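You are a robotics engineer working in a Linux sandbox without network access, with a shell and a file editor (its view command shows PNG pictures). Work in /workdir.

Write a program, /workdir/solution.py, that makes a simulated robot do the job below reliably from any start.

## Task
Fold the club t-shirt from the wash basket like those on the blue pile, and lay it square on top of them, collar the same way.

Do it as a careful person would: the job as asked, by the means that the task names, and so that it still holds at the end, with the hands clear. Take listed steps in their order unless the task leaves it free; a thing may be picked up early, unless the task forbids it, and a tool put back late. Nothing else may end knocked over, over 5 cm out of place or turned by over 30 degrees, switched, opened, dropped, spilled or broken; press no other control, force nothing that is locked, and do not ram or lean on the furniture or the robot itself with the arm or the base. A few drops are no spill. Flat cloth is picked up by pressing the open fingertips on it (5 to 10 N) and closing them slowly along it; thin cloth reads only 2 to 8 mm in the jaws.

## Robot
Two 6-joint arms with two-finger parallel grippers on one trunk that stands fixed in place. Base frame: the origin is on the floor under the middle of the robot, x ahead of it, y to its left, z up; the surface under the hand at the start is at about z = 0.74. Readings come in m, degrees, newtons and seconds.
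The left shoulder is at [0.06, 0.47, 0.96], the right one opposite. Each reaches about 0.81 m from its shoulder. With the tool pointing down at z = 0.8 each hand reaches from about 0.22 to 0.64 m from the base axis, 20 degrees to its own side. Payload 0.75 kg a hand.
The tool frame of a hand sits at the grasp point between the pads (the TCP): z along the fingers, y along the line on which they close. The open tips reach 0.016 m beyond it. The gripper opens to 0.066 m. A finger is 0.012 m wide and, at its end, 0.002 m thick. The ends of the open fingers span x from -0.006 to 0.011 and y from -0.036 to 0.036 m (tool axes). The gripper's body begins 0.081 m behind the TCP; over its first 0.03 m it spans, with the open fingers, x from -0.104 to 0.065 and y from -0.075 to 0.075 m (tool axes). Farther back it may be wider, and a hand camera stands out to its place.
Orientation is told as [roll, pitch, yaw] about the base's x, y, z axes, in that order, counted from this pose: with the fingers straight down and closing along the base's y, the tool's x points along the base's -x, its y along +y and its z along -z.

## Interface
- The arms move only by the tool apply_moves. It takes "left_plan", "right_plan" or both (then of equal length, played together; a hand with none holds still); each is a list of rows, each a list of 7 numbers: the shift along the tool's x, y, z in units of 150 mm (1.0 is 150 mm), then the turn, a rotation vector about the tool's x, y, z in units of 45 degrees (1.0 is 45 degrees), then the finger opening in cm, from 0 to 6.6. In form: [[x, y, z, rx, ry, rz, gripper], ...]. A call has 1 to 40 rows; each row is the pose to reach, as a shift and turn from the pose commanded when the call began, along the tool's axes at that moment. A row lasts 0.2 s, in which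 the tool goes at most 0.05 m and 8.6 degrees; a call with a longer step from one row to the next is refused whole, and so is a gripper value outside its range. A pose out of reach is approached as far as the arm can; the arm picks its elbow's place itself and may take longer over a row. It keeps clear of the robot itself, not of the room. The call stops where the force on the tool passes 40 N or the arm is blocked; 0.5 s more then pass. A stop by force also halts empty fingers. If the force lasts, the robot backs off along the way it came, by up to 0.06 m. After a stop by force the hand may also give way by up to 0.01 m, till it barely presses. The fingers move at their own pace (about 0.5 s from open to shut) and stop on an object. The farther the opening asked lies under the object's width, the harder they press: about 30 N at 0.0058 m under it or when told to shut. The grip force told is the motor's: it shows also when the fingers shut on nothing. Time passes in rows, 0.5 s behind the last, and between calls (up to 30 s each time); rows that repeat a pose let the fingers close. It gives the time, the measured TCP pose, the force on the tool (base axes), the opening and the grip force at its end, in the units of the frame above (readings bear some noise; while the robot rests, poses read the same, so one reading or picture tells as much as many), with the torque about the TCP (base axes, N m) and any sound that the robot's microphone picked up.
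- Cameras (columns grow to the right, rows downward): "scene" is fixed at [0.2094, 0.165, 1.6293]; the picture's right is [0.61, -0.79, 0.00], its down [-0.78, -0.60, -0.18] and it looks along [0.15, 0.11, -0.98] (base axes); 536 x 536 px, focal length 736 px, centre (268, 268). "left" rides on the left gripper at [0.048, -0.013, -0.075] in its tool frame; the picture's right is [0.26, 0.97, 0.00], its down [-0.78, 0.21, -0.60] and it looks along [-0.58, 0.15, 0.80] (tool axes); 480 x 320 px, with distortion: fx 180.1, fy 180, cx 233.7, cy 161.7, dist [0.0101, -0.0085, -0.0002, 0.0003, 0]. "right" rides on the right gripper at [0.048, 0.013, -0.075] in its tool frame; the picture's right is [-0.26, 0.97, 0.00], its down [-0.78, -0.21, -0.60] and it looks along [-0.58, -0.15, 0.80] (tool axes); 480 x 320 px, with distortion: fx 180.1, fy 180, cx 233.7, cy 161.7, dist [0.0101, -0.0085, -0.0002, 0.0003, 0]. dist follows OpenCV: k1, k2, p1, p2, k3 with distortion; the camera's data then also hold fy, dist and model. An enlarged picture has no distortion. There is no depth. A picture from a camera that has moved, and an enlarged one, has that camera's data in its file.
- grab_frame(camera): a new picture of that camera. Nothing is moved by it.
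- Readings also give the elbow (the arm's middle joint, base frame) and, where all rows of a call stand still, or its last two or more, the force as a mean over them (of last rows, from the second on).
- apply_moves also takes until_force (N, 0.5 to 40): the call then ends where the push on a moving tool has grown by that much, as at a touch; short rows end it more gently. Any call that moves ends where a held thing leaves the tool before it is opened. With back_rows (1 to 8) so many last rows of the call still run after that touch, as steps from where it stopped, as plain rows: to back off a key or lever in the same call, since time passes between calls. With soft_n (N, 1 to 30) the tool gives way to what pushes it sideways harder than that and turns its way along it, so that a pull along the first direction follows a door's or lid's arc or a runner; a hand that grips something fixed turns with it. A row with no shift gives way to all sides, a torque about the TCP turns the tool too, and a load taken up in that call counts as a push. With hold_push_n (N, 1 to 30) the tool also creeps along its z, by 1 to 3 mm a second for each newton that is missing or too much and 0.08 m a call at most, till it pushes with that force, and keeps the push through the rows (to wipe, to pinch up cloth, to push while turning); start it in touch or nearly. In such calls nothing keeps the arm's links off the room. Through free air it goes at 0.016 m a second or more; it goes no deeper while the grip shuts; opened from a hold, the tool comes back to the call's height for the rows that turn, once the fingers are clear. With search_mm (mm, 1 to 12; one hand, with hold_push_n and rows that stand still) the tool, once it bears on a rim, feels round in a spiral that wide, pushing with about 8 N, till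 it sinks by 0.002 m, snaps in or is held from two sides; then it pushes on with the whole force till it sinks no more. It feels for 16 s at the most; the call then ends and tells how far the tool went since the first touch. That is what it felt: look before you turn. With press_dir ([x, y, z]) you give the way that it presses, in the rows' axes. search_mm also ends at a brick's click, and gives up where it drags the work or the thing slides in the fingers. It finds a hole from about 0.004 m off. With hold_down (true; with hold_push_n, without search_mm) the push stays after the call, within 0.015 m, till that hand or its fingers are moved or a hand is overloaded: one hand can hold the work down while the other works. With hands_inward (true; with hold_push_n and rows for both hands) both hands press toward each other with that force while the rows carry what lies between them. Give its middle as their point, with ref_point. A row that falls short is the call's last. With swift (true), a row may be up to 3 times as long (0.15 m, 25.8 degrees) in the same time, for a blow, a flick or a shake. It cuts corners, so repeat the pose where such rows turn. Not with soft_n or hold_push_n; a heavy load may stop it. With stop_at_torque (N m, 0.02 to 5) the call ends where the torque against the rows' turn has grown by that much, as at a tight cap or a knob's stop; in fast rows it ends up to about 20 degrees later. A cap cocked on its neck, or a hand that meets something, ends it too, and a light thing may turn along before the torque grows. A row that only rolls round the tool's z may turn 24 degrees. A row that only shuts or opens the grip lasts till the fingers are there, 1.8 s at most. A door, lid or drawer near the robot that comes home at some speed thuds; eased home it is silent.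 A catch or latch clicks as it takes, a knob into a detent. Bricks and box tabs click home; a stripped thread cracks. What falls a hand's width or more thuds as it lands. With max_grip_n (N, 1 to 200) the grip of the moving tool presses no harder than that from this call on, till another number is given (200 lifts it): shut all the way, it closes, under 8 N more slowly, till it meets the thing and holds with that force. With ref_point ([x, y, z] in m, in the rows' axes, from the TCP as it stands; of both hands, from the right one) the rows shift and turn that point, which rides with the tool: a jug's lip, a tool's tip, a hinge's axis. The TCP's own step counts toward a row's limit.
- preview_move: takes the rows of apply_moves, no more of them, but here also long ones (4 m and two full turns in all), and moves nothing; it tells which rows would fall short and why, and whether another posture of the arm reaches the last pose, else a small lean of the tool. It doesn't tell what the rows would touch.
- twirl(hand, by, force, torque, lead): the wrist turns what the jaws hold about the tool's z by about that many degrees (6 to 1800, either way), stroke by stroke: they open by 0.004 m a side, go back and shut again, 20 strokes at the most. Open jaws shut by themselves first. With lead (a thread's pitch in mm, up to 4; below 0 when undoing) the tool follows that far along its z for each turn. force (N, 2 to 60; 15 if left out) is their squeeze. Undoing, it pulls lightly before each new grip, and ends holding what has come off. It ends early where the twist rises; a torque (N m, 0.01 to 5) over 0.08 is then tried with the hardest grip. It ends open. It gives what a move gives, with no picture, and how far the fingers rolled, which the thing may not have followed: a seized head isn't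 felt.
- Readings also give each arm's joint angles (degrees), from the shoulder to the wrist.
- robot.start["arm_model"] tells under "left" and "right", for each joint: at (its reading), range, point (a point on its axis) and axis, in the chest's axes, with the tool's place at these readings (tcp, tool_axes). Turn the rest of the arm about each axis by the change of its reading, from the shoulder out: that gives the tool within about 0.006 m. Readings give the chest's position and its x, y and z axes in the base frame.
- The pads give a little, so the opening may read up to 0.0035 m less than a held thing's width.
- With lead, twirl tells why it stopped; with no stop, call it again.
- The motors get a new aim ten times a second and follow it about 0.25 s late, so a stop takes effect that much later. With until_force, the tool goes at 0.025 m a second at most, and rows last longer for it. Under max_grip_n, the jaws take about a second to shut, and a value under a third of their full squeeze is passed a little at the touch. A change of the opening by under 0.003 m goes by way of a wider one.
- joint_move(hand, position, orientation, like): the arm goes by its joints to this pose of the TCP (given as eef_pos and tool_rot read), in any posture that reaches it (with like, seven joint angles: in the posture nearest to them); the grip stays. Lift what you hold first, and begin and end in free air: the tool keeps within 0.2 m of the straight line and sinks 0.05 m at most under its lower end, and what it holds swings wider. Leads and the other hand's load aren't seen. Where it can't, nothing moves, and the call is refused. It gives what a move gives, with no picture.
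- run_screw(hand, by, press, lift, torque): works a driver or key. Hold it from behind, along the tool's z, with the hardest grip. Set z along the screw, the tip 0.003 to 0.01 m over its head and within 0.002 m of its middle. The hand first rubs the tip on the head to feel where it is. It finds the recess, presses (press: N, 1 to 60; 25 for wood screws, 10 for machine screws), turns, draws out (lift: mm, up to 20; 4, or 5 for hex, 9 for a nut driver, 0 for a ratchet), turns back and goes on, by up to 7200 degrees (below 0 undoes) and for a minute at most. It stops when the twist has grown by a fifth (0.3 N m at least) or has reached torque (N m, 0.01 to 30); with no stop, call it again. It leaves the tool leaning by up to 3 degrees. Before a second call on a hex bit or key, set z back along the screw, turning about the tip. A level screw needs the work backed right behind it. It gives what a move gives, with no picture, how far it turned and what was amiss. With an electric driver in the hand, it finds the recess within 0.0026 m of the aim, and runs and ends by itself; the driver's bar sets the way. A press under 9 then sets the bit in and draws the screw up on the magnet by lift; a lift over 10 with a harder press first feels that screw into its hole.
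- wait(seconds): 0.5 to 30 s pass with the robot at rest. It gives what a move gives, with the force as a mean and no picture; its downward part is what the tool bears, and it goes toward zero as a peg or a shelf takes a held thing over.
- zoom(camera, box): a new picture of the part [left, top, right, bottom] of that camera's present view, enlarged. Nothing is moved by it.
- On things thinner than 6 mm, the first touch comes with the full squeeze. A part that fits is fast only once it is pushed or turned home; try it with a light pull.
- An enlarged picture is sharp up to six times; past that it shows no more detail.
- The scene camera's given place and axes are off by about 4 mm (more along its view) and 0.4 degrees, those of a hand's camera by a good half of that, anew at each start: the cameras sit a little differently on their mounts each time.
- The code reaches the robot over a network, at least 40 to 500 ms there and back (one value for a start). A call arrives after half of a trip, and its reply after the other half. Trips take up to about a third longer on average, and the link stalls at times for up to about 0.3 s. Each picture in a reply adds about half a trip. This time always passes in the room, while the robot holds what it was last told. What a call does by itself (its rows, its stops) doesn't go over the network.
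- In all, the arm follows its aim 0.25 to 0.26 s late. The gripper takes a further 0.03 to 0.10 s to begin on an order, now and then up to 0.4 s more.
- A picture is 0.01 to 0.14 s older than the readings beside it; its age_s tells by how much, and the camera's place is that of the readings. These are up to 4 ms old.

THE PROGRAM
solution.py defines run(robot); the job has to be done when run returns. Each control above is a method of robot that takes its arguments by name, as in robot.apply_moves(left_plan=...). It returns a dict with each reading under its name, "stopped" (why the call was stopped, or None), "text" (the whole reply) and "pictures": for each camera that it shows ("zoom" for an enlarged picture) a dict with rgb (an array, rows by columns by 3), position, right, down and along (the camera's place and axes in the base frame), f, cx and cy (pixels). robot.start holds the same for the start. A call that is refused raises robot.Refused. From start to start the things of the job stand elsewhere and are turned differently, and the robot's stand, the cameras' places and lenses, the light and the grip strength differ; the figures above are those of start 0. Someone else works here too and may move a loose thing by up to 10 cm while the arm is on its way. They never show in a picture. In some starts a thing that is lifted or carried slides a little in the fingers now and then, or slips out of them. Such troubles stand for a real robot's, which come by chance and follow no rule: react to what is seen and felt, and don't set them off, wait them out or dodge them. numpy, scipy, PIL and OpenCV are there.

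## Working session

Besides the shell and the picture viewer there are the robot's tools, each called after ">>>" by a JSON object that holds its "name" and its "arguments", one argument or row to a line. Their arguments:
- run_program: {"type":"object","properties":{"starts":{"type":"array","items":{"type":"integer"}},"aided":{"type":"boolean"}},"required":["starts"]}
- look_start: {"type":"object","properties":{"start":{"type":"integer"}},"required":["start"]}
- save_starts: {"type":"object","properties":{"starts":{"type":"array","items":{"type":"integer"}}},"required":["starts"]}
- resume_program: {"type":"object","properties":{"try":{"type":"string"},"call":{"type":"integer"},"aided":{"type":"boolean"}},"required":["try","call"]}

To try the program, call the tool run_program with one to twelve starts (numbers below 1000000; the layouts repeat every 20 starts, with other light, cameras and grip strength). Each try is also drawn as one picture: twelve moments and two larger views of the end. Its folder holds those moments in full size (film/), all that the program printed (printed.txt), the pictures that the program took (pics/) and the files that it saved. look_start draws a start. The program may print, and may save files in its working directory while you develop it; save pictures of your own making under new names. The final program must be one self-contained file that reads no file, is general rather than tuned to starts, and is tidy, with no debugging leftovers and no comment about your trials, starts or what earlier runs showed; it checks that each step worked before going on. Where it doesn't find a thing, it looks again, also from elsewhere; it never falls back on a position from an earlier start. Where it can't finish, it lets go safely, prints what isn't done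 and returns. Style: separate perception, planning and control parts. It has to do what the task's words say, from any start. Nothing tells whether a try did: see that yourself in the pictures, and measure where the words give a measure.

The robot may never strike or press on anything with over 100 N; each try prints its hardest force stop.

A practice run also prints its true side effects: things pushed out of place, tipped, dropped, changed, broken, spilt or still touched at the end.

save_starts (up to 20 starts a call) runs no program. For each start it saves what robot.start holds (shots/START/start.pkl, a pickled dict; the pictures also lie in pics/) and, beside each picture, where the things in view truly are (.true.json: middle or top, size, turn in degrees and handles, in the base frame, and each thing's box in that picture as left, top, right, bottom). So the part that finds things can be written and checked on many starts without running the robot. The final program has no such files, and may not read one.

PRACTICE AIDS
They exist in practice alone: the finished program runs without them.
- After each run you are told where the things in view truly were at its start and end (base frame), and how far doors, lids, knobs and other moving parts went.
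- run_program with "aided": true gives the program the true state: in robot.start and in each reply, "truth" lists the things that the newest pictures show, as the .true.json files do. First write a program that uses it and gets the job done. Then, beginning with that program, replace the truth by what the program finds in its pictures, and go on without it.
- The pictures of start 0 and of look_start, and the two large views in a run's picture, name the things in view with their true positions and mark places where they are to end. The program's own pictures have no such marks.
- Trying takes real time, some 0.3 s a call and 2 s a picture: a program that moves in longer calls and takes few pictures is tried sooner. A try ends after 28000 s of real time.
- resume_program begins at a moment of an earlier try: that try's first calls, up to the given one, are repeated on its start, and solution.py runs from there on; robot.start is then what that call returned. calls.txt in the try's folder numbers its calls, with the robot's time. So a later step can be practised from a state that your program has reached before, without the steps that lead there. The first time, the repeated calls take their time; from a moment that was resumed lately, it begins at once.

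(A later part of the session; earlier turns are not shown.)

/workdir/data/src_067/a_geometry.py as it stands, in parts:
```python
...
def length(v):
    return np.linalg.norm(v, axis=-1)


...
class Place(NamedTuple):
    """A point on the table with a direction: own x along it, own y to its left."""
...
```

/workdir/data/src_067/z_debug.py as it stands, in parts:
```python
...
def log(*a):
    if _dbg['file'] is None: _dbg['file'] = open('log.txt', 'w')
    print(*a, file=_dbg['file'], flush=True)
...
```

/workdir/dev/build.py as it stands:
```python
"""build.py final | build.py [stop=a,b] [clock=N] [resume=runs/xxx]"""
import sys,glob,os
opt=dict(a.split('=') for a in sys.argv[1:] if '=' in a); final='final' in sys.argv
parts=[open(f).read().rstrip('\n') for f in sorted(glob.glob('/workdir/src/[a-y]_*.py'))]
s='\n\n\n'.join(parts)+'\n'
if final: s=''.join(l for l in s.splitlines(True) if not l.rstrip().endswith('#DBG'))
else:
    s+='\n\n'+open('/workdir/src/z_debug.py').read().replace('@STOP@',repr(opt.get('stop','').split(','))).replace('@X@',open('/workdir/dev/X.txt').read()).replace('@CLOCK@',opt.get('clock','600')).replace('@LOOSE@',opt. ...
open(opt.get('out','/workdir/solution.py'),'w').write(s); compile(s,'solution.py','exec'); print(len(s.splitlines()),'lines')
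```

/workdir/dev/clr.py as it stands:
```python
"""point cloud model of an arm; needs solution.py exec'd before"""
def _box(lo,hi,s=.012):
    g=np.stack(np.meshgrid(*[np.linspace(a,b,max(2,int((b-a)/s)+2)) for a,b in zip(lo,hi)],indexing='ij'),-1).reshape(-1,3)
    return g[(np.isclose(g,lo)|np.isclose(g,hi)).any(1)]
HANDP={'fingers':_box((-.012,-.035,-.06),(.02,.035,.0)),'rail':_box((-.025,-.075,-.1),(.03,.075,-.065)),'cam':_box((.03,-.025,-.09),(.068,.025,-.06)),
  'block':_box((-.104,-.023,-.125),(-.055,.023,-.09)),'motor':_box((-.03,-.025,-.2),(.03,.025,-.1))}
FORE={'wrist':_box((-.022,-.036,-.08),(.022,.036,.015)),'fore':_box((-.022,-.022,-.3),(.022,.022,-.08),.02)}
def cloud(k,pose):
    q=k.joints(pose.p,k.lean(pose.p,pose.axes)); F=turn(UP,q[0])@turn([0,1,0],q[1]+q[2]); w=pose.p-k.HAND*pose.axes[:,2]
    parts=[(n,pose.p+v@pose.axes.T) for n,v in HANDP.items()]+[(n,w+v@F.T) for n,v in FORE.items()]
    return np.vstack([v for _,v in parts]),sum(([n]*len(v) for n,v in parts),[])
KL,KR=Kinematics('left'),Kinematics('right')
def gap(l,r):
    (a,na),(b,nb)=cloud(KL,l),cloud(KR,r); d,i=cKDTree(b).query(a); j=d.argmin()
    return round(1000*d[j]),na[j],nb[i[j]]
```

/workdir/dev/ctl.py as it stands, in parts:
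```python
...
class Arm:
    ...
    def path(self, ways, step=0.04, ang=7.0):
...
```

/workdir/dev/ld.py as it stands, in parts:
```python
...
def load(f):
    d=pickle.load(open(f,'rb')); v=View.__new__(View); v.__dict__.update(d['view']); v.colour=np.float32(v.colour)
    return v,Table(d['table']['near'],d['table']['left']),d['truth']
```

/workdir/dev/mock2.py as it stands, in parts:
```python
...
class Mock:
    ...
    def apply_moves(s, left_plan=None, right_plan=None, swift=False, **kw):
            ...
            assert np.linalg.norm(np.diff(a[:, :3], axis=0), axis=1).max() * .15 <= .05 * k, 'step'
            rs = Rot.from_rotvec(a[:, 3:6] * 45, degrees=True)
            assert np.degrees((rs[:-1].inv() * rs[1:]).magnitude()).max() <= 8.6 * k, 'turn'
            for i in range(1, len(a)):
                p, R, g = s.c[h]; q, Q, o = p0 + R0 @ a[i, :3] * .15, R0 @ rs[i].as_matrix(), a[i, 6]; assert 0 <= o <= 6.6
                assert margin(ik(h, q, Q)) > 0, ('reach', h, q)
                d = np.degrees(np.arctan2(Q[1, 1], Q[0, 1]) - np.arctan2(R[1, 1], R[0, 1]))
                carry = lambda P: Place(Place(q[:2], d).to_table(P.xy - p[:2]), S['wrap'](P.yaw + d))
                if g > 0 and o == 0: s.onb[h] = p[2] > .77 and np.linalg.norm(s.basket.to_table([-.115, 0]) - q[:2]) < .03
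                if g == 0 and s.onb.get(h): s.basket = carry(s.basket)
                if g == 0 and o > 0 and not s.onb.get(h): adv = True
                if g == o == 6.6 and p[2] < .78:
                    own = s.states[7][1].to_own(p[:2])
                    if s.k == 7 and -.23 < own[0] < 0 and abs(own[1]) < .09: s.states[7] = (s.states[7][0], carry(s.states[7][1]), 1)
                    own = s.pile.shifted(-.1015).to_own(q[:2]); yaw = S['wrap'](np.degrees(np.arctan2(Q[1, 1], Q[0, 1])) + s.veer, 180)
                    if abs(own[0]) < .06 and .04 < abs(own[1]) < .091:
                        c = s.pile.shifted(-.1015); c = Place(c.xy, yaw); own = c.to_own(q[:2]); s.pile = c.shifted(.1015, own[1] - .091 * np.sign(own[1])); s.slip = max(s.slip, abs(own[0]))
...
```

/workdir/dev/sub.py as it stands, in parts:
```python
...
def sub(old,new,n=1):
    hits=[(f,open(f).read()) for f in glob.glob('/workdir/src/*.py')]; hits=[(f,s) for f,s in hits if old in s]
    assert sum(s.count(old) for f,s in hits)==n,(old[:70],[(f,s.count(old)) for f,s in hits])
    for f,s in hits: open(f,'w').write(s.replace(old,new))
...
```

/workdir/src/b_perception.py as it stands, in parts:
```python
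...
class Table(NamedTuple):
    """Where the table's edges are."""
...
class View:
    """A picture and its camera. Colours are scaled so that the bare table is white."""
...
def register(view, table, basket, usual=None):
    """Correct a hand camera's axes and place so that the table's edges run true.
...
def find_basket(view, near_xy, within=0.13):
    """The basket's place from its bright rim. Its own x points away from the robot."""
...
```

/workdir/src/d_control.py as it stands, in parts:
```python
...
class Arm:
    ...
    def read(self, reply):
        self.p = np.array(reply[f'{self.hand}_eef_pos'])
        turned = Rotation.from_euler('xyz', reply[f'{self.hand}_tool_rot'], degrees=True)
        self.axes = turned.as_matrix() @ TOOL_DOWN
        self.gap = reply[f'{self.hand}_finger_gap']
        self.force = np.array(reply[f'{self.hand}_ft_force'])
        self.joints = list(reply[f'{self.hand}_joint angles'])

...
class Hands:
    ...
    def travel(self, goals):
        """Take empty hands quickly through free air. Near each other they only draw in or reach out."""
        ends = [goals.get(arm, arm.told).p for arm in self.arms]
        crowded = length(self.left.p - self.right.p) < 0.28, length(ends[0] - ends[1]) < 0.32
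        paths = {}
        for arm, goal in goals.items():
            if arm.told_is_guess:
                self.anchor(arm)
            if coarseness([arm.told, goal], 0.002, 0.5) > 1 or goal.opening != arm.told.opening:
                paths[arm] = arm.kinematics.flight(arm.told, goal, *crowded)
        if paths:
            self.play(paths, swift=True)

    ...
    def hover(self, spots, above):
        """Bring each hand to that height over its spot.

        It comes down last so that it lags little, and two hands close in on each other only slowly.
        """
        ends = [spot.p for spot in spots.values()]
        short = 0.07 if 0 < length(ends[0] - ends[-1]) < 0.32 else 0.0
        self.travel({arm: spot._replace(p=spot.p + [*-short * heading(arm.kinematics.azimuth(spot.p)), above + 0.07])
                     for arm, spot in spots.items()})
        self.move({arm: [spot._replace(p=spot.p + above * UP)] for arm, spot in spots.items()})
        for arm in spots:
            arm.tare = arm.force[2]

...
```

```bash
cd /workdir; sed -n 1,400p src/b_perception.py
```

```text
# =============================================================================
# Perception
# =============================================================================

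CLOTH_BLUE = 0.125
TABLE_SIZE = (0.604, 1.2)
BASKET_SIZE = np.array([0.23, 0.25])
BASKET_HEIGHT = 0.06

# How high the top of the cloth lies: spread, folded in thirds, folded in half, the pile, and the shirt on it.
FLAT, STRIP, PACKET, PILE, STACK = 0.006, 0.012, 0.02, 0.038, 0.068

# Outlines of the two fingers in the right hand's camera, as slopes of rays, by opening in cm.
FINGER_OUTLINES = {
    3.4: np.array([
        [(-2, 0.06), (-0.69, 0.06), (-0.23, -0.19), (-0.18, -0.11), (-0.35, 1), (-2, 1)],
        [(2, -0.34), (0.76, -0.29), (0.12, -0.29), (0.13, -0.20), (0.60, 1), (2, 1)]]),
    6.6: np.array([
        [(-2, 0.42), (-0.88, 0.18), (-0.33, -0.14), (-0.28, -0.08), (-0.46, 1), (-2, 1)],
        [(2, -0.28), (0.92, -0.30), (0.31, -0.31), (0.32, -0.20), (0.98, 1), (2, 1)]]),
}


class Table(NamedTuple):
    """Where the table's edges are."""
    near: float
    left: float

    @property
    def far(self):
        return self.near + TABLE_SIZE[0]

    @property
    def right(self):
        return self.left - TABLE_SIZE[1]


# For each edge: the axis it bounds, and which way along that axis the table lies.
TABLE_SIDES = {'near': (0, 1), 'left': (1, -1), 'far': (0, -1)}


class Patch:
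    """A rectangle of the table plane in square cells; arrays over it are indexed [x, y]."""

    def __init__(self, low, high, cell):
        self.low, self.cell = np.array(low, float), cell
        ticks = [np.arange(a, b, cell) for a, b in zip(low, high)]
        self.xy = np.stack(np.meshgrid(*ticks, indexing='ij'), -1)

    @classmethod
    def around(cls, xy, radius, cell):
        return cls(xy - radius, xy + radius + cell / 2, cell)

    def sample(self, image, xy, beyond=0.0):
        index = np.moveaxis((np.atleast_2d(xy) - self.low) / self.cell, -1, 0)
        return ndimage.map_coordinates(np.asarray(image, np.float32), index, order=1, cval=beyond)

    def disc(self, radius):
        size = 2 * round(radius / self.cell) + 1
        return cv2.getStructuringElement(cv2.MORPH_ELLIPSE, (size, size))

    def morph(self, mask, operation, radius):
        return cv2.morphologyEx(mask.astype(np.uint8), operation, self.disc(radius)) > 0

    def blur(self, image, sigma):
        return cv2.GaussianBlur(np.asarray(image, np.float32), (0, 0), sigma / self.cell)


def blueness(colour):
    return (colour[..., 2] - colour[..., 0]) / (colour[..., 2] + colour[..., 0] + 0.2)


def redness(colour):
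    return (colour[..., 0] - colour[..., 1]) / (colour[..., 0] + colour[..., 1] + 0.2)


def finger_outlines(hand, opening):
    (narrow, inner), (wide, outer) = FINGER_OUTLINES.items()
    return (inner + (outer - inner) * (opening - narrow) / (wide - narrow)) * [1 if hand == 'right' else -1, 1]


class View:
    """A picture and its camera. Colours are scaled so that the bare table is white."""

    def __init__(self, picture, hand=None, opening=None):
        self.position = np.array(picture['position'], float)
        self.axes = np.column_stack([picture[k] for k in ('right', 'down', 'along')])
        self.focal = np.array([picture['f'], picture.get('fy', picture['f'])])
        self.centre = np.array([picture['cx'], picture['cy']]) - 0.5
        self.radial = np.array(picture.get('dist', (0, 0))[:2])
        rgb = np.asarray(picture['rgb'], np.float32)
        self.fingers = [] if hand is None else np.int32(self.centre + self.focal * finger_outlines(hand, opening))
        self.free = np.full(rgb.shape[:2], 255, np.uint8)
        for finger in self.fingers:
            cv2.fillPoly(self.free, [finger], 0)
        self.free = cv2.erode(self.free, np.ones((round(0.11 * self.focal[0]),) * 2, np.uint8))
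        plain = rgb[(self.free > 0) & (rgb[..., 2] < 1.15 * rgb[..., 0] + 5)]
        if len(plain) < 200:
            raise Setback('a camera is covered')
        self.colour = rgb / plain[plain[:, 2] >= np.percentile(plain[:, 2], 80)].mean(0)
        self.correction = np.zeros(6)

    def correct(self, change):
        """Turn the camera by a rotation vector (the first three numbers) and shift it."""
        self.mount = self.position  #DBG
        self.correction = change
        self.axes, self.position = cv2.Rodrigues(change[:3])[0] @ self.axes, self.position + change[3:]

    @property
    def cloth_at_tips(self):
        """Whether cloth shows right beside a fingertip."""
        blue, reach = blueness(self.colour) > CLOTH_BLUE, round(0.09 * self.focal[0])
        tips = (finger[2] for finger in self.fingers)
        return any(blue[v - reach:v + reach, u - reach:u + reach].mean() > 0.06 for u, v in tips)

    def pixels(self, xy, height=0.0):
        points = np.concatenate([xy, np.full(xy.shape[:-1] + (1,), TABLE_Z + height)], -1)
        rays = (points - self.position) @ self.axes
        slopes = rays[..., :2] / np.maximum(rays[..., 2:], 1e-3)
        square = np.minimum(np.sum(slopes ** 2, -1, keepdims=True), 3.5)
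        slopes = slopes * (1 + square * (self.radial[0] + square * self.radial[1]))
        return np.clip(self.centre + self.focal * slopes, -9999, 9999).astype(np.float32)

    def top(self, patch, height=0.0):
        """The patch as seen from above at that height: its colours, and where it is in sight."""
        pixels = self.pixels(patch.xy, height)
        colour = cv2.remap(self.colour, pixels, None, cv2.INTER_LINEAR,
                           borderMode=cv2.BORDER_REPLICATE)
        return colour, cv2.remap(self.free, pixels, None, cv2.INTER_LINEAR) == 255

    def box_around(self, xy):
        """A box of the picture's own shape that holds these table points with room to spare."""
        pixels, frame = self.pixels(xy), np.array(self.free.shape[::-1])
        size = frame * min(1, np.max((np.ptp(pixels, axis=0) + 24) / frame))
        low = np.clip((pixels.min(0) + pixels.max(0) - size) / 2, 0, frame - size)
        return [int(value) for value in (*low, *(low + size))]


def edge_points(view, side, low, high):
    """Points along the table's edge on that side, sought between `low` and `high`."""
    axis, inward = TABLE_SIDES[side]
    corners = np.array([[0.1, -1.3], [0.95, 0.6]])
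    corners[:, axis] = low, high
    patch = Patch(*corners, 0.004)
    colour, seen = view.top(patch)
    seen &= blueness(colour) <= 1.5 * CLOTH_BLUE
    light = patch.blur(colour[..., 0], 0.004)
    step = inward * (np.roll(light, -2, axis) - np.roll(light, 2, axis))
    step *= patch.morph(seen, cv2.MORPH_ERODE, 0.016) & (np.roll(light, -4 * inward, axis) > 0.55)
    step, xy = np.moveaxis(step, axis, 0)[4:-4], np.moveaxis(patch.xy, axis, 0)[4:-4]
    rows, columns = np.indices(step.shape)
    lines = []
    for slope in np.arange(-0.16, 0.161, 0.008):
        sheared = rows + np.round(slope * (columns - columns.mean())).astype(int)
        votes = np.clip(step[sheared % len(step), columns], 0, 0.25).sum(1)
        lines.append((votes.max(), sheared[votes.argmax()]))
    line = max(lines, key=lambda entry: entry[0])[1]
    band = np.clip(line + np.arange(-3, 4)[:, None], 0, len(step) - 1), columns[:7]
    strength = step[band].max(0)
    weight = np.maximum(step[band] - 0.5 * strength, 0)[..., None] + 1e-9
    points = ((weight * xy[band]).sum(0) / weight.sum(0))[strength > 0.12]
    points = points[patch.sample(seen, points - 0.024 * inward * np.eye(2)[axis]) > 0.99]
    return points if len(points) >= 18 else points[:0]


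def find_table(view):
    """The near and left edges of the table in the fixed camera's view."""
    near, left = edge_points(view, 'near', 0.05, 0.45), edge_points(view, 'left', -0.2, 0.7)
    if not len(near) or not len(left):
        raise Setback("the table's edges are not in sight")
    return Table(near=np.median(near[:, 0]), left=np.median(left[:, 1]))


def register(view, table, basket, usual=None):
    """Correct a hand camera's axes and place so that the table's edges run true.

    `usual` is the turn, in the camera's own axes, that a like view called for; with it one edge will do.
    """
    edges = {}
    for side in TABLE_SIDES:
        points = edge_points(view, side, getattr(table, side) - 0.15, getattr(table, side) + 0.15)
        if side == 'far':
            points = points[length(points - basket.xy) > 0.25]
        if len(points) > 30:
            edges[side] = np.array([at(xy, 0) for xy in points]) - view.position
    expected = np.zeros(6) if usual is None else np.append(view.axes @ usual, np.zeros(3))
    trust = np.repeat([0.05 if usual is None else 0.35, 1.5], 3)

    def errors(change, side):
        rays, position = edges[side] @ cv2.Rodrigues(change[:3])[0].T, view.position + change[3:]
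        axis = TABLE_SIDES[side][0]
        return position[axis] + rays[:, axis] * (TABLE_Z - position[2]) / rays[:, 2] - getattr(table, side)

    def misfit(change):
        nearness = {side: 0.8 / length(rays) ** 2 for side, rays in edges.items()}
        return np.concatenate([trust * (change - expected)]
                              + [nearness[side] * errors(change, side) for side in edges])

    change = least_squares(misfit, expected, loss='soft_l1', f_scale=0.01).x
    edges = {side: rays for side, rays in edges.items() if np.median(np.abs(errors(change, side))) < 0.02}
    change = least_squares(misfit, change, loss='soft_l1', f_scale=0.01).x
    if len(edges) < (2 if usual is None else 1) or length(change[:3]) > 0.2 or length(change[3:]) > 0.05:
        raise Setback("the table's edges are not in sight")
    log('register', np.degrees(change[:3]).round(1), 'own', np.degrees(change[:3] @ view.axes).round(1), {s: (len(edges[s]), round(float(np.median(errors(change, s))), 3), round(float(np.std(errors(change, s))), 3)) for s in edges}, change[3:])  #DBG
    view.correct(change)


def basket_rim():
    """Points along the middle of the basket's rim, in the basket's own axes."""
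    radius = 0.028
    core = BASKET_SIZE / 2 - radius
    outer = np.array([heading(a) for a in range(0, 360, 4)])
    outer /= np.abs(outer / (core + radius)).max(1, keepdims=True)
    inner = np.clip(outer, -core, core)
    return inner + radius * unit(outer - inner)


def find_basket(view, near_xy, within=0.13):
    """The basket's place from its bright rim. Its own x points away from the robot."""
    patch = Patch.around(np.asarray(near_xy), within + 0.171, 0.003)
    colour, seen = view.top(patch, BASKET_HEIGHT)
    light = patch.blur(colour[..., 1] + colour[..., 2], 0.002) / 2
    ridge = cv2.morphologyEx(light, cv2.MORPH_TOPHAT, patch.disc(0.012))
    ridge = np.minimum(ridge / 0.1, 1) * seen * (light > 0.55) * (blueness(colour) < CLOTH_BLUE)
    ridge, rim, fits = patch.blur(ridge, 0.002), basket_rim(), []
    for yaw in range(-90, 90, 2):
        stamp = np.zeros((115, 115), np.float32)
        cells = np.round(Place(np.zeros(2), yaw).to_table(rim) / patch.cell).astype(int) + 57
        stamp[tuple(cells.T)] = 1 / len(rim)
        scores = cv2.matchTemplate(ridge, stamp, cv2.TM_CCORR)
        i, j = np.unravel_index(scores.argmax(), scores.shape)
        fits.append((scores[i, j] * (1 - abs(yaw) / 600), Place(patch.xy[i + 57, j + 57], yaw)))
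    score, place = max(fits, key=lambda fit: fit[0])
    log('basket', round(float(score), 2), place)  #DBG
    return place if score > 0.2 else None


class Outline(NamedTuple):
    """Points along the edge of a shape, with the directions that point out of it."""
    points: np.ndarray
    normals: np.ndarray

    @classmethod
    def of_polygon(cls, corners, spacing=0.008):
        """The corners go round anticlockwise."""
        ring = np.vstack([corners, corners[:1]])
        run = np.concatenate([[0], np.cumsum(length(np.diff(ring, axis=0)))])
        marks = np.linspace(0, run[-1], round(run[-1] / spacing), endpoint=False)
        points = np.column_stack([np.interp(marks, run, column) for column in ring.T])
        along = unit(np.roll(points, -1, 0) - np.roll(points, 1, 0))
        return cls(points, along[:, ::-1] * [1, -1])

    def part(self, keep):
        return Outline(self.points[keep], self.normals[keep])

    def placed(self, place):
        return Outline(place.to_table(self.points), self.normals @ place.axes)

    def mirrored(self, line, where=True):
        flip = np.reshape(where, (-1, 1))
        return Outline(np.where(flip, line.mirror(self.points), self.points),
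                       np.where(flip, Place(np.zeros(2), line.yaw).mirror(self.normals), self.normals))


# The cut of the shirt. Its own origin is the neck, and x runs from the hem to the collar.
HALF_SHIRT = np.array([
    (0.0, 0.0), (0.003, 0.03), (0.013, 0.051), (-0.002, 0.066), (-0.029, 0.135), (-0.058, 0.19),
    (-0.097, 0.244), (-0.182, 0.196), (-0.171, 0.158), (-0.37, 0.154), (-0.422, 0.159)])
SHIRT_CORNERS = np.vstack([HALF_SHIRT, HALF_SHIRT[:0:-1] * [1, -1]])
SHIRT = Outline.of_polygon(SHIRT_CORNERS)
HEM_X, HEM_Y = HALF_SHIRT[-1]
CUFF = HALF_SHIRT[6]
COLLAR_X = HALF_SHIRT[:, 0].max()
SHIRT_LENGTH = COLLAR_X - HEM_X
EMBLEM, EMBLEM_AREA = np.array([-0.098, 0.0]), 0.0022


def folded_outline(long, wide):
    """The outline of a shirt folded to that size, collar showing."""
    top, wide = HALF_SHIRT[:7], min(wide, 0.3)
    shoulder = (np.interp(wide / 2, top[:, 1], top[:, 0]), wide / 2)
    half = np.vstack([top[top[:, 1] < wide / 2], shoulder, (COLLAR_X - long, wide / 2)])
    return Outline.of_polygon(np.vstack([half, half[:0:-1] * [1, -1]]))


class Cover:
    """Where cloth, bare table and the red of the emblem show on a patch.

    For a thing of some thickness the cloth is its footprint.
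    """

    def __init__(self, view, patch, thickness):
        self.patch, self.thickness = patch, thickness
        self.cloth = np.ones(patch.xy.shape[:2], bool)
        self.bare = ~self.cloth
        for height in (0.004, thickness):
            colour, self.seen = view.top(patch, height)
            self.dye = np.clip(blueness(colour) / (2 * CLOTH_BLUE), 0, 1)
            self.red = patch.morph(self.seen & (redness(colour) > 0.25), cv2.MORPH_OPEN, 0.003)
            dyed = patch.morph(self.seen & (self.dye > 0.5), cv2.MORPH_OPEN, 0.003) | self.red
            printed = patch.morph(self.red, cv2.MORPH_DILATE, 0.04)
            dyed |= printed & patch.morph(dyed, cv2.MORPH_CLOSE, 0.03)
            dyed = ndimage.binary_fill_holes(dyed)
            self.dark = patch.morph(~dyed & (colour[..., 0] < 0.3), cv2.MORPH_OPEN, 0.006)
            self.cloth &= dyed
            self.bare |= self.seen & ~dyed
        self.shade = colour[..., 2]

    def furrows(self):
        """Where plain cloth shows the narrow shadow of a wrinkle."""
        plain = self.patch.morph(self.cloth & (self.dye > 0.95), cv2.MORPH_ERODE, 0.006)
        light = self.patch.blur(self.shade, 0.002)
        around = cv2.morphologyEx(light * plain, cv2.MORPH_CLOSE, self.patch.disc(0.012))
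        return plain & (light < 0.86 * around)


class Edge:
    """The seen edge of a piece of cloth, onto which outlines can be fitted."""

    def __init__(self, points, normals):
        self.points, self.normals = points, normals
        self._tree = cKDTree(np.hstack([points, 0.02 * normals]))

    def gaps(self, outline):
        """How far each point of the outline is from a like-facing bit of edge, and from which."""
        return self._tree.query(np.hstack([outline.points, 0.02 * outline.normals]))

    def agreement(self, outline, tolerance=0.01):
        return np.exp(-0.5 * (self.gaps(outline)[0] / tolerance) ** 2)

    def snap(self, outline, place, reaches=(0.025, 0.02, 0.015, 0.012, 0.012, 0.012)):
        """The place near the given one at which the outline lies best on the edge."""
        for reach in reaches:
            placed = outline.placed(place)
            gaps, nearest = self.gaps(placed)
            weight = 1 / (1 + (gaps / reach) ** 2) ** 2
            points, normals = placed.points, self.normals[nearest]
            pivot = weight @ points / weight.sum()
            swing = np.sum((points - pivot) * normals[:, ::-1] * [1, -1], 1)
            design = np.column_stack([normals, swing / 0.1])
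            errors = np.sum((self.points[nearest] - points) * normals, 1)
            step = np.linalg.solve(design.T * weight @ design + 0.2 * np.eye(3),
                                   design.T * weight @ errors)
            motion = Place(pivot + step[:2], np.degrees(step[2] / 0.1))
            place = Place(motion.to_table(place.xy - pivot), wrap(place.yaw + motion.yaw))
        return place

    def candidates(self, outline, count=30):
        """Places at which much of the outline runs along the edge."""
        ballot, found = Patch.around(self.points.mean(0), 0.5, 0.01), []
        size = len(ballot.xy)
        for yaw in range(-180, 180, 5):
            turned = outline.placed(Place(np.zeros(2), yaw))
            own, seen = np.nonzero(turned.normals @ self.normals.T > 0.95)
            origins = self.points[seen] - turned.points[own]
            cells = np.round((origins - ballot.low) / ballot.cell).astype(int)
            cells = cells[((cells >= 0) & (cells < size)).all(1)]
            votes = np.bincount(cells @ [size, 1], minlength=size * size).reshape(size, size)
            votes = ballot.blur(votes, 0.011)
            for _ in range(2):
                i, j = np.unravel_index(votes.argmax(), votes.shape)
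                found.append((votes[i, j], Place(ballot.xy[i, j], yaw)))
                votes[max(i - 4, 0):i + 5, max(j - 4, 0):j + 5] = 0
        found.sort(key=lambda entry: -entry[0])
        return [self.snap(outline, place) for _, place in found[:count]]


class Cloth:
    """One piece of cloth as it lies on the table."""

    def __init__(self, cover, mask):
        self.cover, patch = cover, cover.patch
        self.cells = patch.xy[mask]
        self.centre = self.cells.mean(0)
        self.area = len(self.cells) * patch.cell ** 2
        print_cells = patch.xy[cover.red & mask]
        self.emblem_area = len(print_cells) * patch.cell ** 2
        self.emblem = print_cells.mean(0) if self.emblem_area > 1e-4 else None
        rings = cv2.findContours(mask.astype(np.uint8), cv2.RETR_EXTERNAL, cv2.CHAIN_APPROX_NONE)[0]
        ring = patch.low + patch.cell * max(rings, key=len)[:, 0, ::-1]
        edge = Outline.of_polygon(ndimage.gaussian_filter1d(ring, 1.2, axis=0, mode='wrap'), 0.004)
        edge = Outline(edge.points + edge.normals * patch.cell / 2, edge.normals)
        in_sight = patch.sample(cover.bare | mask, edge.points + 0.006 * edge.normals) > 0.5
        self.hidden_edge = 0.004 * np.sum(~in_sight)
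        self.edge = Edge(*(edge.part(in_sight) if in_sight.sum() > 20 else edge))
        self._distances = patch.cell * cv2.distanceTransform(np.uint8(~mask), cv2.DIST_L2, 5)

    def distance(self, xy):
        return self.cover.patch.sample(self._distances, xy, beyond=1.0)

    def creases(self):
        """Long straight stretches of the edge that run along the table; the cloth is on their left."""
        hull = cv2.convexHull(self.edge.points.astype(np.float32))
        corners = cv2.approxPolyDP(hull, 0.018, True)[:, 0]
        for start, end in zip(corners, np.roll(corners, -1, 0)):
            if abs(end[1] - start[1]) > 0.22:
                stretch = np.linspace([0, 0], [length(end - start), 0], 40)
                line = self.edge.snap(Outline(stretch, np.tile([0, -1], (40, 1))),
                                      Place(start, bearing(end - start)))
                if 0.004 * np.sum(np.abs(line.to_own(self.edge.points)[:, 1]) < 0.012) > 0.27:
```

```bash
cd /workdir; sed -n 400,670p src/b_perception.py
```

```text
                if 0.004 * np.sum(np.abs(line.to_own(self.edge.points)[:, 1]) < 0.012) > 0.27:
                    yield line

    def tip(self, direction, near=None, within=0.07):
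        """The point of the edge that stands out farthest that way, if need be near a given point."""
        points = self.edge.points
        if near is not None:
            distance = length(points - near)
            points = points[distance <= max(within, distance.min())]
        return points[np.argmax(points @ direction)]

    def corners(self, direction):
        """The corners of the cloth, sharp ones that stand out that way first."""
        def merit(tip):
            fullness = np.sum(length(self.cells - tip) < 0.045) * (self.cover.patch.cell / 0.045) ** 2 / np.pi
            return tip @ direction - 2.5 * max(fullness - 0.3, 0)

        corners = []
        for tip in sorted((self.tip(heading(a)) for a in range(0, 360, 15)), key=merit, reverse=True):
            if all(length(tip - other) > 0.05 for other in corners):
                corners.append(tip)
        return corners

    def inward(self, tip):
        """The direction from a tip into the cloth behind it."""
        return unit(self.cells[length(self.cells - tip) < 0.06].mean(0) - tip)

    def behind(self, tip):
        """Where to pinch to get hold of a tip."""
        return tip + 0.025 * self.inward(tip)


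def find_cloths(view, table, thickness, besides=None):
    """The pieces of cloth on the table, the largest first, leaving out the folded `besides`."""
    patch = Patch((table.near - 0.08, table.right + 0.03), (table.far + 0.04, table.left + 0.08), 0.002)
    cover = Cover(view, patch, thickness)
    wanted = cover.cloth if besides is None else cover.cloth & ~besides.holds(patch.xy, 0.012)
    labels, _ = ndimage.label(wanted)
    areas = np.bincount(labels.ravel())[1:] * patch.cell ** 2
    return [Cloth(cover, labels == k + 1) for k in np.argsort(-areas) if areas[k] > 0.009]


def shift_seen(view, cloth, xy):
    """Where a close view has the cloth round a point, less where the map has it; and the misfit."""
    close = Cover(view, Patch.around(xy, 0.1, 0.002), cloth.cover.thickness)
    weight = np.exp(-0.5 * (length(close.patch.xy - xy) / 0.045) ** 2) * (close.seen & ~close.dark)
    weight = np.float32(weight / max(weight.sum(), 1))
    wide = Patch.around(xy, 0.13, 0.002)
    mapped = wide.blur(cloth.cover.patch.sample(cloth.cover.dye, wide.xy), 0.002)
    dye = close.patch.blur(close.dye, 0.003)
    misfit = (cv2.matchTemplate(mapped ** 2, weight, cv2.TM_CCORR) + np.sum(weight * dye ** 2)
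              - 2 * cv2.matchTemplate(mapped, weight * dye, cv2.TM_CCORR))
    shifts = -Patch.around(np.zeros(2), 0.03, 0.002).xy
    best = np.unravel_index(np.argmin(misfit + 15 * length(shifts) ** 2), misfit.shape)
    show('close', view, Patch.around(xy, 0.1, 0.001), None, [cloth.edge.points + shifts[best]], [xy, xy + shifts[best]], f'{shifts[best]} {misfit[best]:.3f}', cloth.cover.thickness)  #DBG
    return shifts[best], misfit[best]


class Lie:
    """A reading of the cloth as the flat shirt, with what is beyond a crease folded over or under."""

    def __init__(self, cloth, place, crease):
        if crease.to_own(place.to_table([HEM_X / 3, 0]))[1] < 0:
            place = Place(crease.mirror(place.xy), wrap(2 * crease.yaw - place.yaw))
        self.cloth, self.place, self.crease = cloth, place, crease
        flat = SHIRT.placed(place)
        self.beyond = crease.to_own(flat.points)[:, 1] < 0
        outline = flat.mirrored(crease, self.beyond)
        self.agreement = cloth.edge.agreement(outline, 0.012)
        cut = Outline(cloth.edge.points, cloth.edge.normals).part(crease.to_own(cloth.edge.points)[:, 1] > 0.02)
        explained = Edge(*outline).agreement(cut, 0.013).mean()
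        missing = np.clip(cloth.distance(outline.points) / 0.04 - 0.25, 0, 1).mean()
        cells = cloth.cells[::197]
        depths = [depth_in(SHIRT_CORNERS, place.to_own(xy)) for xy in (cells, crease.mirror(cells))]
        self.spill = np.mean(np.max(depths, axis=0) < -0.015)
        self.face_up = cloth.emblem is not None and \
            length(cloth.emblem - self.where(EMBLEM)) < 0.09 - 0.045 * min(cloth.emblem_area / EMBLEM_AREA, 1)
        self.score = explained - missing - self.spill - 0.03 * heading(place.yaw)[1]
        if cloth.emblem_area > 1e-3:
            self.score += 0.1 if self.face_up else -0.2
        self.outline, self.parts = outline, (explained, missing)  #DBG

    def where(self, own, place=None):
        """Where a point of the shirt lies."""
        xy = (place or self.place).to_table(own)
        return xy if self.crease.to_own(xy)[1] > 0 else self.crease.mirror(xy)

    def _is_free(self, own, margin):
        """Whether the part on the other side of the crease leaves this point of the shirt alone."""
        opposite = self.place.to_own(self.crease.mirror(self.place.to_table(own)))
        return depth_in(SHIRT_CORNERS, opposite)[0] < -margin

    def _corner(self, own, inner, within):
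        """Where to pinch the corner of the cloth that stands for this corner of the shirt."""
        xy = self.where(own)
        tip = self.cloth.tip(unit(xy - self.where(inner)), xy, within + 0.015)
        return self.cloth.behind(tip) if length(tip - xy) < within else None

    def _on_crease(self, own):
        return self.crease.to_own(self.where(own))[1] < 0.06

    def hem_corner(self, side):
        own = np.array([HEM_X, side * HEM_Y])
        if self._is_free(own, 0.0) or self._on_crease(own):
            return self._corner(own, own + [0.05, -0.03 * side], 0.075)
        return None

    def cuff_across(self, side):
        """The cuff diagonally across from that hem corner, unless the crease runs between the two."""
        own = CUFF * [1, -side]
        if self._on_crease(own):
            usable = not self._on_crease([HEM_X, side * HEM_Y])
        else:
            usable = self._is_free(own, 0.0)
        return self._corner(own, own + [0, 0.04 * side], 0.045) if usable else None

    def free_shoulder(self, side):
        for own in np.array([(-0.042, 0.115), (-0.032, 0.088), (-0.058, 0.15), (-0.075, 0.18)]) * [1, side]:
            xy, points = self.where(own, self.top), self.cloth.edge.points
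            rim = points[length(points - self.where(own + [0.03, 0])).argmin()]
            if self._is_free(own, 0.008) and length(rim - xy) < 0.06:
                inward = self.cloth.inward(rim)
                xy = xy + (0.021 - (xy - rim) @ inward) * inward
                on_cloth = self.cloth.distance(xy) == 0 and length(points - xy).min() > 0.012
                return xy if on_cloth else self.cloth.behind(rim)
        return None

    def folded(self, side):
        """What share of that side's edge lies close by the crease or beyond it."""
        points = self.place.to_table(SHIRT.points[SHIRT.points[:, 1] * side > 0.1])
        return np.mean(self.crease.to_own(points)[:, 1] < 0.03)

    def _fitted(self, keep, reach):
        keep = keep & ~self.beyond
        return self.cloth.edge.snap(SHIRT.part(keep), self.place, (reach,) * 4) if keep.sum() > 15 else self.place

    @property
    def top(self):
        """The shirt's place as its collar and shoulders have it."""
        x, y = SHIRT.points.T
        return self._fitted((x > -0.06) & (np.abs(y) < 0.17), 0.01)

    def bottom(self, side):
        """The shirt's place as the hem corner of that side has it."""
        x, y = SHIRT.points.T
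        return self._fitted((x < -0.28) & (y * side > 0), 0.015)

    def shows(self, x_range, y_range):
        """How well the stretch of the shirt's edge within these own coordinates is seen."""
        x, y = SHIRT.points.T
        keep = (min(x_range) <= x) & (x <= max(x_range)) & (min(y_range) <= y) & (y <= max(y_range))
        return self.agreement[keep].mean()

    def collar(self):
        return self.shows((-0.02, 0.02), (-0.06, 0.06))

    def shoulder(self, side):
        return self.shows((-0.06, 0.02), (0.055 * side, 0.15 * side))

    def sleeve(self, side):
        return self.shows((-0.19, 0), (0.16 * side, 0.3 * side))

    def flank(self, side):
        return self.shows((-0.41, -0.25), (0.14 * side, 0.2 * side))

    def hem(self, side):
        return self.shows((-0.45, -0.418), (0, 0.155 * side))


def read_lie(cloth):
    """The best reading of the cloth, with no crease or with one along a straight edge."""
    nowhere = Place(cloth.centre - [0, 2], 0.0)
    lies = [Lie(cloth, place, nowhere) for place in cloth.edge.candidates(SHIRT)]
    for crease in cloth.creases():
        crease = crease.shifted(0, -0.004)
        cut = Outline(cloth.edge.points, cloth.edge.normals).part(crease.to_own(cloth.edge.points)[:, 1] > 0.02)
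        unfolded = Edge(*np.hstack([cut, cut.mirrored(crease)]))
        lies += [Lie(cloth, place, crease) for place in unfolded.candidates(SHIRT, 60)]
    return max(lies, key=lambda lie: lie.score)


def find_emblem(cover, near, share):
    """The place of the emblem nearest to `near` of which that share shows, facing about the same way."""
    labels, count = ndimage.label(cover.red)
    blots = [cover.patch.xy[labels == k + 1] for k in range(count)]
    blots = [cells for cells in blots if len(cells) * cover.patch.cell ** 2 > share * EMBLEM_AREA]
    cells = min(blots, key=lambda cells: length(cells.mean(0) - near.xy), default=None)
    if cells is None or length(cells.mean(0) - near.xy) > 0.125:
        return None
    narrow_way = np.linalg.eigh(np.cov(cells.T))[1][:, 0]
    return Place(cells.mean(0), near.yaw + wrap(bearing(narrow_way) - near.yaw, 180))


class Folded:
    """A shirt that is folded to a rectangle: its middle, its size, and how neat it is."""

    def __init__(self, cloth, yaw=None):
        self.cloth, self.thickness = cloth, cloth.cover.thickness
        sides = cv2.minAreaRect(cloth.cells[::7].astype(np.float32))[1]
        if yaw is not None:
            sides = np.ptp(Place(cloth.centre, yaw).to_own(cloth.edge.points), axis=0)
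        outline = folded_outline(max(sides), min(sides) - 0.01)
        places = [p for p in cloth.edge.candidates(outline) if yaw is None or abs(wrap(p.yaw - yaw)) < 45]
        self._measure(max(places, key=lambda p: cloth.edge.agreement(outline.placed(p)).mean(),
                          default=Place(cloth.centre, yaw)))
        for _ in range(2):
            self._measure(cloth.edge.snap(self.outline, self.neck, reaches=(0.03,) * 4))
        self._judge()

    @property
    def neck(self):
        return self.place.shifted(self.long / 2 - COLLAR_X)

    @property
    def outline(self):
        return folded_outline(self.long, self.wide)

    def _measure(self, place):
        points = place.to_own(self.cloth.edge.points)
        normals = self.cloth.edge.normals @ place.axes.T

        def side(direction):
            facing = normals @ direction
            return np.median(points[facing >= min(0.85, facing.max())] @ direction)

        top, bottom = points[:, 0].max(), -side([-1, 0])
        left, right = side([0, 1]), -side([0, -1])
        self.long, self.wide = max(top - bottom, 0.1), max(left - right, 0.05)
        self.place = place.shifted((top + bottom) / 2, (left + right) / 2)

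    def _judge(self):
        cover, points = self.cloth.cover, self.neck.to_own(self.cloth.edge.points)
        depths = depth_in(self.outline.points, points[points[:, 0] < -0.025])
        self.bulge, self.dent = -depths.min(initial=0), depths.max(initial=0)
        furrows = cover.patch.xy[cover.furrows()]
        from_neck = length(furrows - self.neck.xy)
        emblem = find_emblem(cover, self.neck.shifted(*EMBLEM), 0.3 if self.thickness == PACKET else 0.55)
        on_show = self.holds(furrows, -0.018) & (from_neck > 0.06) & (from_neck < 0.22) \
            & (np.abs((emblem or self.neck).to_own(furrows)[:, 1]) < 0.06)
        self.wrinkled = on_show.sum() * cover.patch.cell ** 2
        self.emblem = emblem and Place(self.neck.to_own(emblem.xy), emblem.yaw - self.place.yaw)

    def holds(self, xy, margin=0.0):
        half = np.array([self.long, self.wide]) / 2 + margin
        return (np.abs(self.place.to_own(xy)) <= half).all(-1)

    def surroundings(self, margin):
        """The corners of a rectangle that leaves that margin round the shirt."""
        half = np.array([self.long, self.wide]) / 2 + margin
        return self.place.to_table(half * [(1, 1), (-1, 1), (-1, -1), (1, -1)])

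    def follow(self, view, table):
        """The shirt as it lies now, near its place and maybe touching another; None if it lost its shape."""
        cloths = find_cloths(view, table, self.thickness)
        emblem = cloths and find_emblem(cloths[0].cover, self.neck.shifted(*self.emblem.xy), 0.25)
        if not emblem:
            return None
        cloth = min(cloths, key=lambda cloth: cloth.distance(emblem.xy))
        neck = Place(emblem.xy, emblem.yaw - self.emblem.yaw).shifted(*-self.emblem.xy)
        guess = neck  #DBG
        neck = cloth.edge.snap(self.outline, neck, reaches=(0.01,) * 4)
        log('follow', neck.shifted(COLLAR_X - self.long / 2), guess.to_own(neck.xy), round(neck.yaw - guess.yaw, 1), cloth.edge.agreement(self.outline.placed(neck)).mean().round(2))  #DBG
        if cloth.edge.agreement(self.outline.placed(neck)).mean() < 0.45:
            return None
        moved = copy(self)
        moved.cloth, moved.place = cloth, neck.shifted(COLLAR_X - self.long / 2)
        cloth.view = view  #DBG
        return moved
```

```bash
cd /workdir/dev; cat sub.py; cat > /tmp/p.py <<'EOF'
exec(open('sub.py').read())
sub("length(ends[0] - ends[1]) < 0.32", "length(ends[0] - ends[1]) < 0.38")
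sub("short = 0.07 if 0 < length(ends[0] - ends[-1]) < 0.32 else 0.0", "short = 0.07 if 0 < length(ends[0] - ends[-1]) < 0.36 else 0.0")
EOF
python3 -c "exec(open('/tmp/p.py').read())"
sed -i 's|np.linalg.norm(s.basket.to_table(\[-.115, 0\]) - q\[:2\]) < .03|np.linalg.norm(s.basket.to_table([[-.115, 0], [0, .125], [0, -.125]]) - q[:2], axis=1).min() < .03|' mock2.py
cd ..; python3 dev/build.py clock=900; (TURN=56 timeout 560 python3 -W ignore dev/mock2.py 12 0 > /tmp/m1.txt 2>&1 &) ; TURN=-60 timeout 560 python3 -W ignore dev/mock2.py 3 10; cat /tmp/m1.txt
```

```text
import glob
def sub(old,new,n=1):
    hits=[(f,open(f).read()) for f in glob.glob('/workdir/src/*.py')]; hits=[(f,s) for f,s in hits if old in s]
    assert sum(s.count(old) for f,s in hits)==n,(old[:70],[(f,s.count(old)) for f,s in hits])
    for f,s in hits: open(f,'w').write(s.replace(old,new))
def between(a,b,new):
    hits=[(f,open(f).read()) for f in glob.glob('/workdir/src/*.py')]; hits=[(f,s) for f,s in hits if a in s]
    assert len(hits)==1 and hits[0][1].count(a)==1,(a,len(hits))
    f,s=hits[0]; i=s.index(a); j=s.index(b,i+1) if b else len(s); open(f,'w').write(s[:i]+new+s[j:])
2074 lines
  close t 80 swift True (89, 'block', 'block', 13, 15, '[0.24 0.08 0.87]', '[ 0.5  -0.12  0.97]')
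  close t 124 swift True (81, 'block', 'cam', 11, 11, '[ 0.29 -0.05  0.87]', '[ 0.4  -0.19  0.87]')
  close t 138 swift True (71, 'block', 'cam', 0, 10, '[0.34 0.08 0.91]', '[0.51 0.04 0.91]')
  close t 256 swift True (65, 'block', 'block', 1, 13, '[0.24 0.06 0.99]', '[ 0.26 -0.14  0.99]')
3 state 8 time 379 basket [-0.002 -0.001] pile [-0.     0.021] 0 slip 0.016
  close t 90 swift True (95, 'block', 'block', 14, 16, '[0.24 0.09 0.87]', '[ 0.5  -0.12  0.96]')
  close t 135 swift True (81, 'block', 'cam', 11, 11, '[ 0.29 -0.06  0.87]', '[ 0.4  -0.19  0.87]')
  close t 149 swift True (71, 'block', 'cam', 0, 10, '[0.34 0.07 0.91]', '[0.51 0.04 0.91]')
  close t 261 swift False (48, 'block', 'block', 2, 5, '[0.25 0.02 0.82]', '[ 0.25 -0.14  0.82]')
  close t 263 swift True (63, 'block', 'block', 1, 13, '[0.24 0.06 0.99]', '[ 0.26 -0.14  0.99]')
10 state 8 time 377 basket [ 0.002 -0.   ] pile [-0.003  0.016] -1 slip 0.013
  close t 126 swift True (81, 'block', 'cam', 11, 11, '[ 0.29 -0.05  0.87]', '[ 0.4  -0.19  0.87]')
  close t 141 swift True (71, 'block', 'cam', 0, 10, '[0.34 0.08 0.91]', '[0.51 0.04 0.91]')
  close t 277 swift False (48, 'block', 'block', 9, 9, '[0.26 0.02 0.82]', '[ 0.26 -0.14  0.82]')
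  close t 279 swift False (48, 'block', 'block', 0, 5, '[0.26 0.02 0.82]', '[ 0.26 -0.14  0.82]')
  close t 281 swift True (62, 'block', 'block', 1, 12, '[0.24 0.06 0.99]', '[ 0.26 -0.14  0.99]')
12 state 8 time 404 basket [ 0.003 -0.   ] pile [ 0.001 -0.004] 1 slip 0.017
  close t 92 swift True (95, 'block', 'block', 14, 16, '[0.24 0.09 0.87]', '[ 0.5  -0.12  0.96]')
  close t 136 swift True (77, 'block', 'cam', 11, 11, '[ 0.29 -0.06  0.87]', '[ 0.4  -0.19  0.87]')
  close t 150 swift True (71, 'block', 'cam', 0, 10, '[0.34 0.07 0.91]', '[0.51 0.04 0.91]')
  close t 237 swift False (48, 'block', 'block', 9, 9, '[0.27 0.02 0.82]', '[ 0.27 -0.14  0.82]')
  close t 239 swift False (48, 'block', 'block', 0, 5, '[0.27 0.02 0.82]', '[ 0.27 -0.14  0.82]')
  close t 241 swift True (64, 'block', 'block', 1, 13, '[0.24 0.06 0.99]', '[ 0.26 -0.15  0.99]')
0 state 8 time 352 basket [-0.001 -0.001] pile [-0.003  0.026] 2 slip 0.016
```

```bash
cd /workdir; cat dev/ld.py; ls runs | tail -30; ls runs/067_start305 | head -80; ls runs/067_start305/pics | head -20; grep -n basket runs/067_start305/log.txt | head -30
```

```text
import sys,os,pickle,glob; sys.path.insert(0,'/workdir'); os.makedirs('/tmp/w',exist_ok=True); os.chdir('/tmp/w')
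from solution import *
def load(f):
    d=pickle.load(open(f,'rb')); v=View.__new__(View); v.__dict__.update(d['view']); v.colour=np.float32(v.colour)
    return v,Table(d['table']['near'],d['table']['left']),d['truth']
064_start242
064_start244
064_start249
064_start250
064_start255
065_start260
065_start262
065_start264
065_start269
065_start270
065_start273
066_start281
066_start283
066_start286
066_start287
066_start292
066_start298
067_start300
067_start302
067_start304
067_start305
067_start308
067_start309
067_start311
067_start314
067_start315
067_start316
067_start317
067_start319
068_start0
calls.txt
d001_pile.pkl
d001_pile.png
d002_basket.png
d003_lie.pkl
d003_lie.png
d004_close.png
d005_lie.pkl
d005_lie.png
d006_close.png
d007_close.png
d008_lie.pkl
d008_lie.png
d009_close.png
d010_close.png
d011_lie.pkl
d011_lie.png
d012_close.png
d013_close.png
d014_lie.pkl
d014_lie.png
d015_close.png
d016_close.png
d017_lie.pkl
d017_lie.png
d018_close.png
d019_close.png
d020_strip.pkl
d020_strip.png
d021_close.png
d022_close.png
d023_packet.pkl
d023_packet.png
d024_packet.pkl
d024_packet.png
d025_pile.pkl
d025_pile.png
d026_pair.pkl
d026_pair.png
d027_pair.pkl
d027_pair.png
d028_pair.pkl
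d028_pair.png
d029_pair.pkl
d029_pair.png
d030_pair.pkl
d030_pair.png
d031_close.png
d032_close.png
d033_top.pkl
d033_top.png
d034_pair.pkl
d034_pair.png
d035_pair.pkl
d035_pair.png
d036_pair.pkl
d036_pair.png
d037_pair.pkl
d037_pair.png
d038_pair.pkl
d038_pair.png
d039_top.pkl
d039_top.png
d040_basket.png
d041_basket.png
film
film.png
log.txt
pics
printed.txt
solution.py
states.pkl
000_left.json
000_left.png
000_right.json
000_right.png
000_scene.json
000_scene.png
004_scene.json
004_scene.png
006_right.json
006_right.png
007_zoom.json
007_zoom.png
011_scene.json
011_scene.png
019_right.json
019_right.png
022_right.json
022_right.png
023_zoom.json
023_zoom.png
6:basket 0.78 Place(xy=array([0.397, 0.024]), yaw=-10)
11:STEP park_basket at 4.6
14:basket 0.51 Place(xy=array([0.396, 0.023]), yaw=-12)
18:STEP park_basket at 21.1
21:basket 0.8 Place(xy=array([ 0.665, -0.634]), yaw=0)
430:STEP return_basket at 444.8
433:basket 0.7 Place(xy=array([ 0.667, -0.644]), yaw=0)
439:STEP return_basket at 464.1
442:basket 0.5 Place(xy=array([0.407, 0.013]), yaw=-10)
```

```bash
cd /workdir; cat > dev/bk.py <<'EOF'
exec(open('/workdir/dev/ld.py').read())
import json,re,solution
from PIL import Image
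def pic(f):
    j=json.load(open(f[:-4]+'.json')); 
    j=j.get('camera',j) if isinstance(j.get('camera'),dict) else j
    d=dict(j); d['rgb']=np.array(Image.open(f).convert('RGB')); return d
for r in sorted(glob.glob('/workdir/runs/'+sys.argv[1])):
    L=open(r+'/log.txt').read()
    bs=[(float(a),np.array([float(b),float(c)]),int(d)) for a,b,c,d in re.findall(r'basket ([\d.]+) Place\(xy=array\(\[\s*([-\d.e]+)\s*,\s*([-\d.e]+)\s*\]\), yaw=(-?\d+)',L)]
    m=re.search(r'Table\(near=([-\d.]+), left=([-\d.]+)',L); T=Table(float(m[1]),float(m[2]))
    sc=sorted(glob.glob(r+'/pics/*_scene.png'))[1:3]; rs=sorted(glob.glob(r+'/pics/*_right.png'),key=lambda f:int(os.path.basename(f).split('_')[0]))
    out=[]
    jobs=[(sc[0],bs[0]),(sc[1],bs[1])]
    if L.count('STEP return_basket')>=2: jobs+=[(rs[-1],bs[-1]),(rs[-2],bs[-2])]
    for f,b in jobs:
        if 'scene' in f: v=View(pic(f))
        else:
            v=View(pic(f),'right',6.6)
            try: register(v,T,Place(b[1],0))
            except Setback: out.append('noreg'); continue
        p=find_basket(v,b[1],.22 if 'right' in f else .13)
        out.append(f'{b[2]}>{p and p.yaw}'+('!!' if not p or abs(p.yaw-b[2])>6 else ''))
    print(r[-12:],out,flush=True)
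EOF
cat runs/067_start305/pics/006_right.json | head -30; cat runs/067_start305/pics/004_scene.json | head -30
```

```text
{"position": [0.2766, -0.5214, 1.5382], "right": [-0.222, -0.9741, 0.0407], "down": [-0.8724, 0.1799, -0.4546], "along": [0.4356, -0.1364, -0.8898], "f": 180.1, "cx": 233.7, "cy": 161.7, "fy": 180.0, "dist": [0.0101, -0.0085, -0.0002, 0.0003, 0], "model": "radial", "age_s": 0.031}{"position": [0.0198, 0.0153, 1.5715], "right": [-0.062, -0.9981, 0.0], "down": [-0.8999, 0.0559, -0.4325], "along": [0.4316, -0.0268, -0.9017], "f": 736.3, "cx": 268.0, "cy": 268.0, "age_s": 0.053}
```

```bash
cd /workdir; (timeout 560 python3 -W ignore dev/bk.py '06[345]_*' > /tmp/b1.txt 2>&1 &); timeout 560 python3 -W ignore dev/bk.py '06[67]_*'; sleep 5; cat /tmp/b1.txt
```

```text
066_start281 ['-24>-24', '-26>-26']
066_start283 ['-28>-28', '-28>-28']
066_start286 ['20>20', '20>20']
066_start287 ['-16>-16', '-16>-16', '-20>-20', 'noreg']
066_start292 ['14>14', '14>14']
066_start298 ['2>2', '0>0', '2>2', 'noreg']
067_start300 ['-10>-10', '-8>-8']
067_start302 ['16>16', '16>16', '22>22', 'noreg']
067_start304 ['-22>-22', '-22>-22']
067_start305 ['-10>-10', '-12>-10', '-10>-12', '0>0']
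067_start308 ['20>20', '20>20', '26>26', '2>2']
067_start309 ['14>14', '14>14', '-26>None!!', '0>None!!']
067_start311 ['0>0', '0>0', '-2>-2', '0>0']
067_start314 ['8>8', '8>8', '4>4', '4>4']
067_start315 ['-18>-18', '-18>-18', '-16>-16', '2>2']
067_start316 ['-30>-30', '-30>-32', '-36>-36', '-2>-2']
067_start317 ['-2>-2', '-2>-2', '2>-2', '4>4']
067_start319 ['-34>-34', '-34>-34', '-38>-38', '0>0']
Traceback (most recent call last):
  File "/workdir/dev/bk.py", line 11, in <module>
    m=re.search(r'Table\(near=([-\d.]+), left=([-\d.]+)',L); T=Table(float(m[1]),float(m[2]))
                                                                           ~^^^
TypeError: 'NoneType' object is not subscriptable
```

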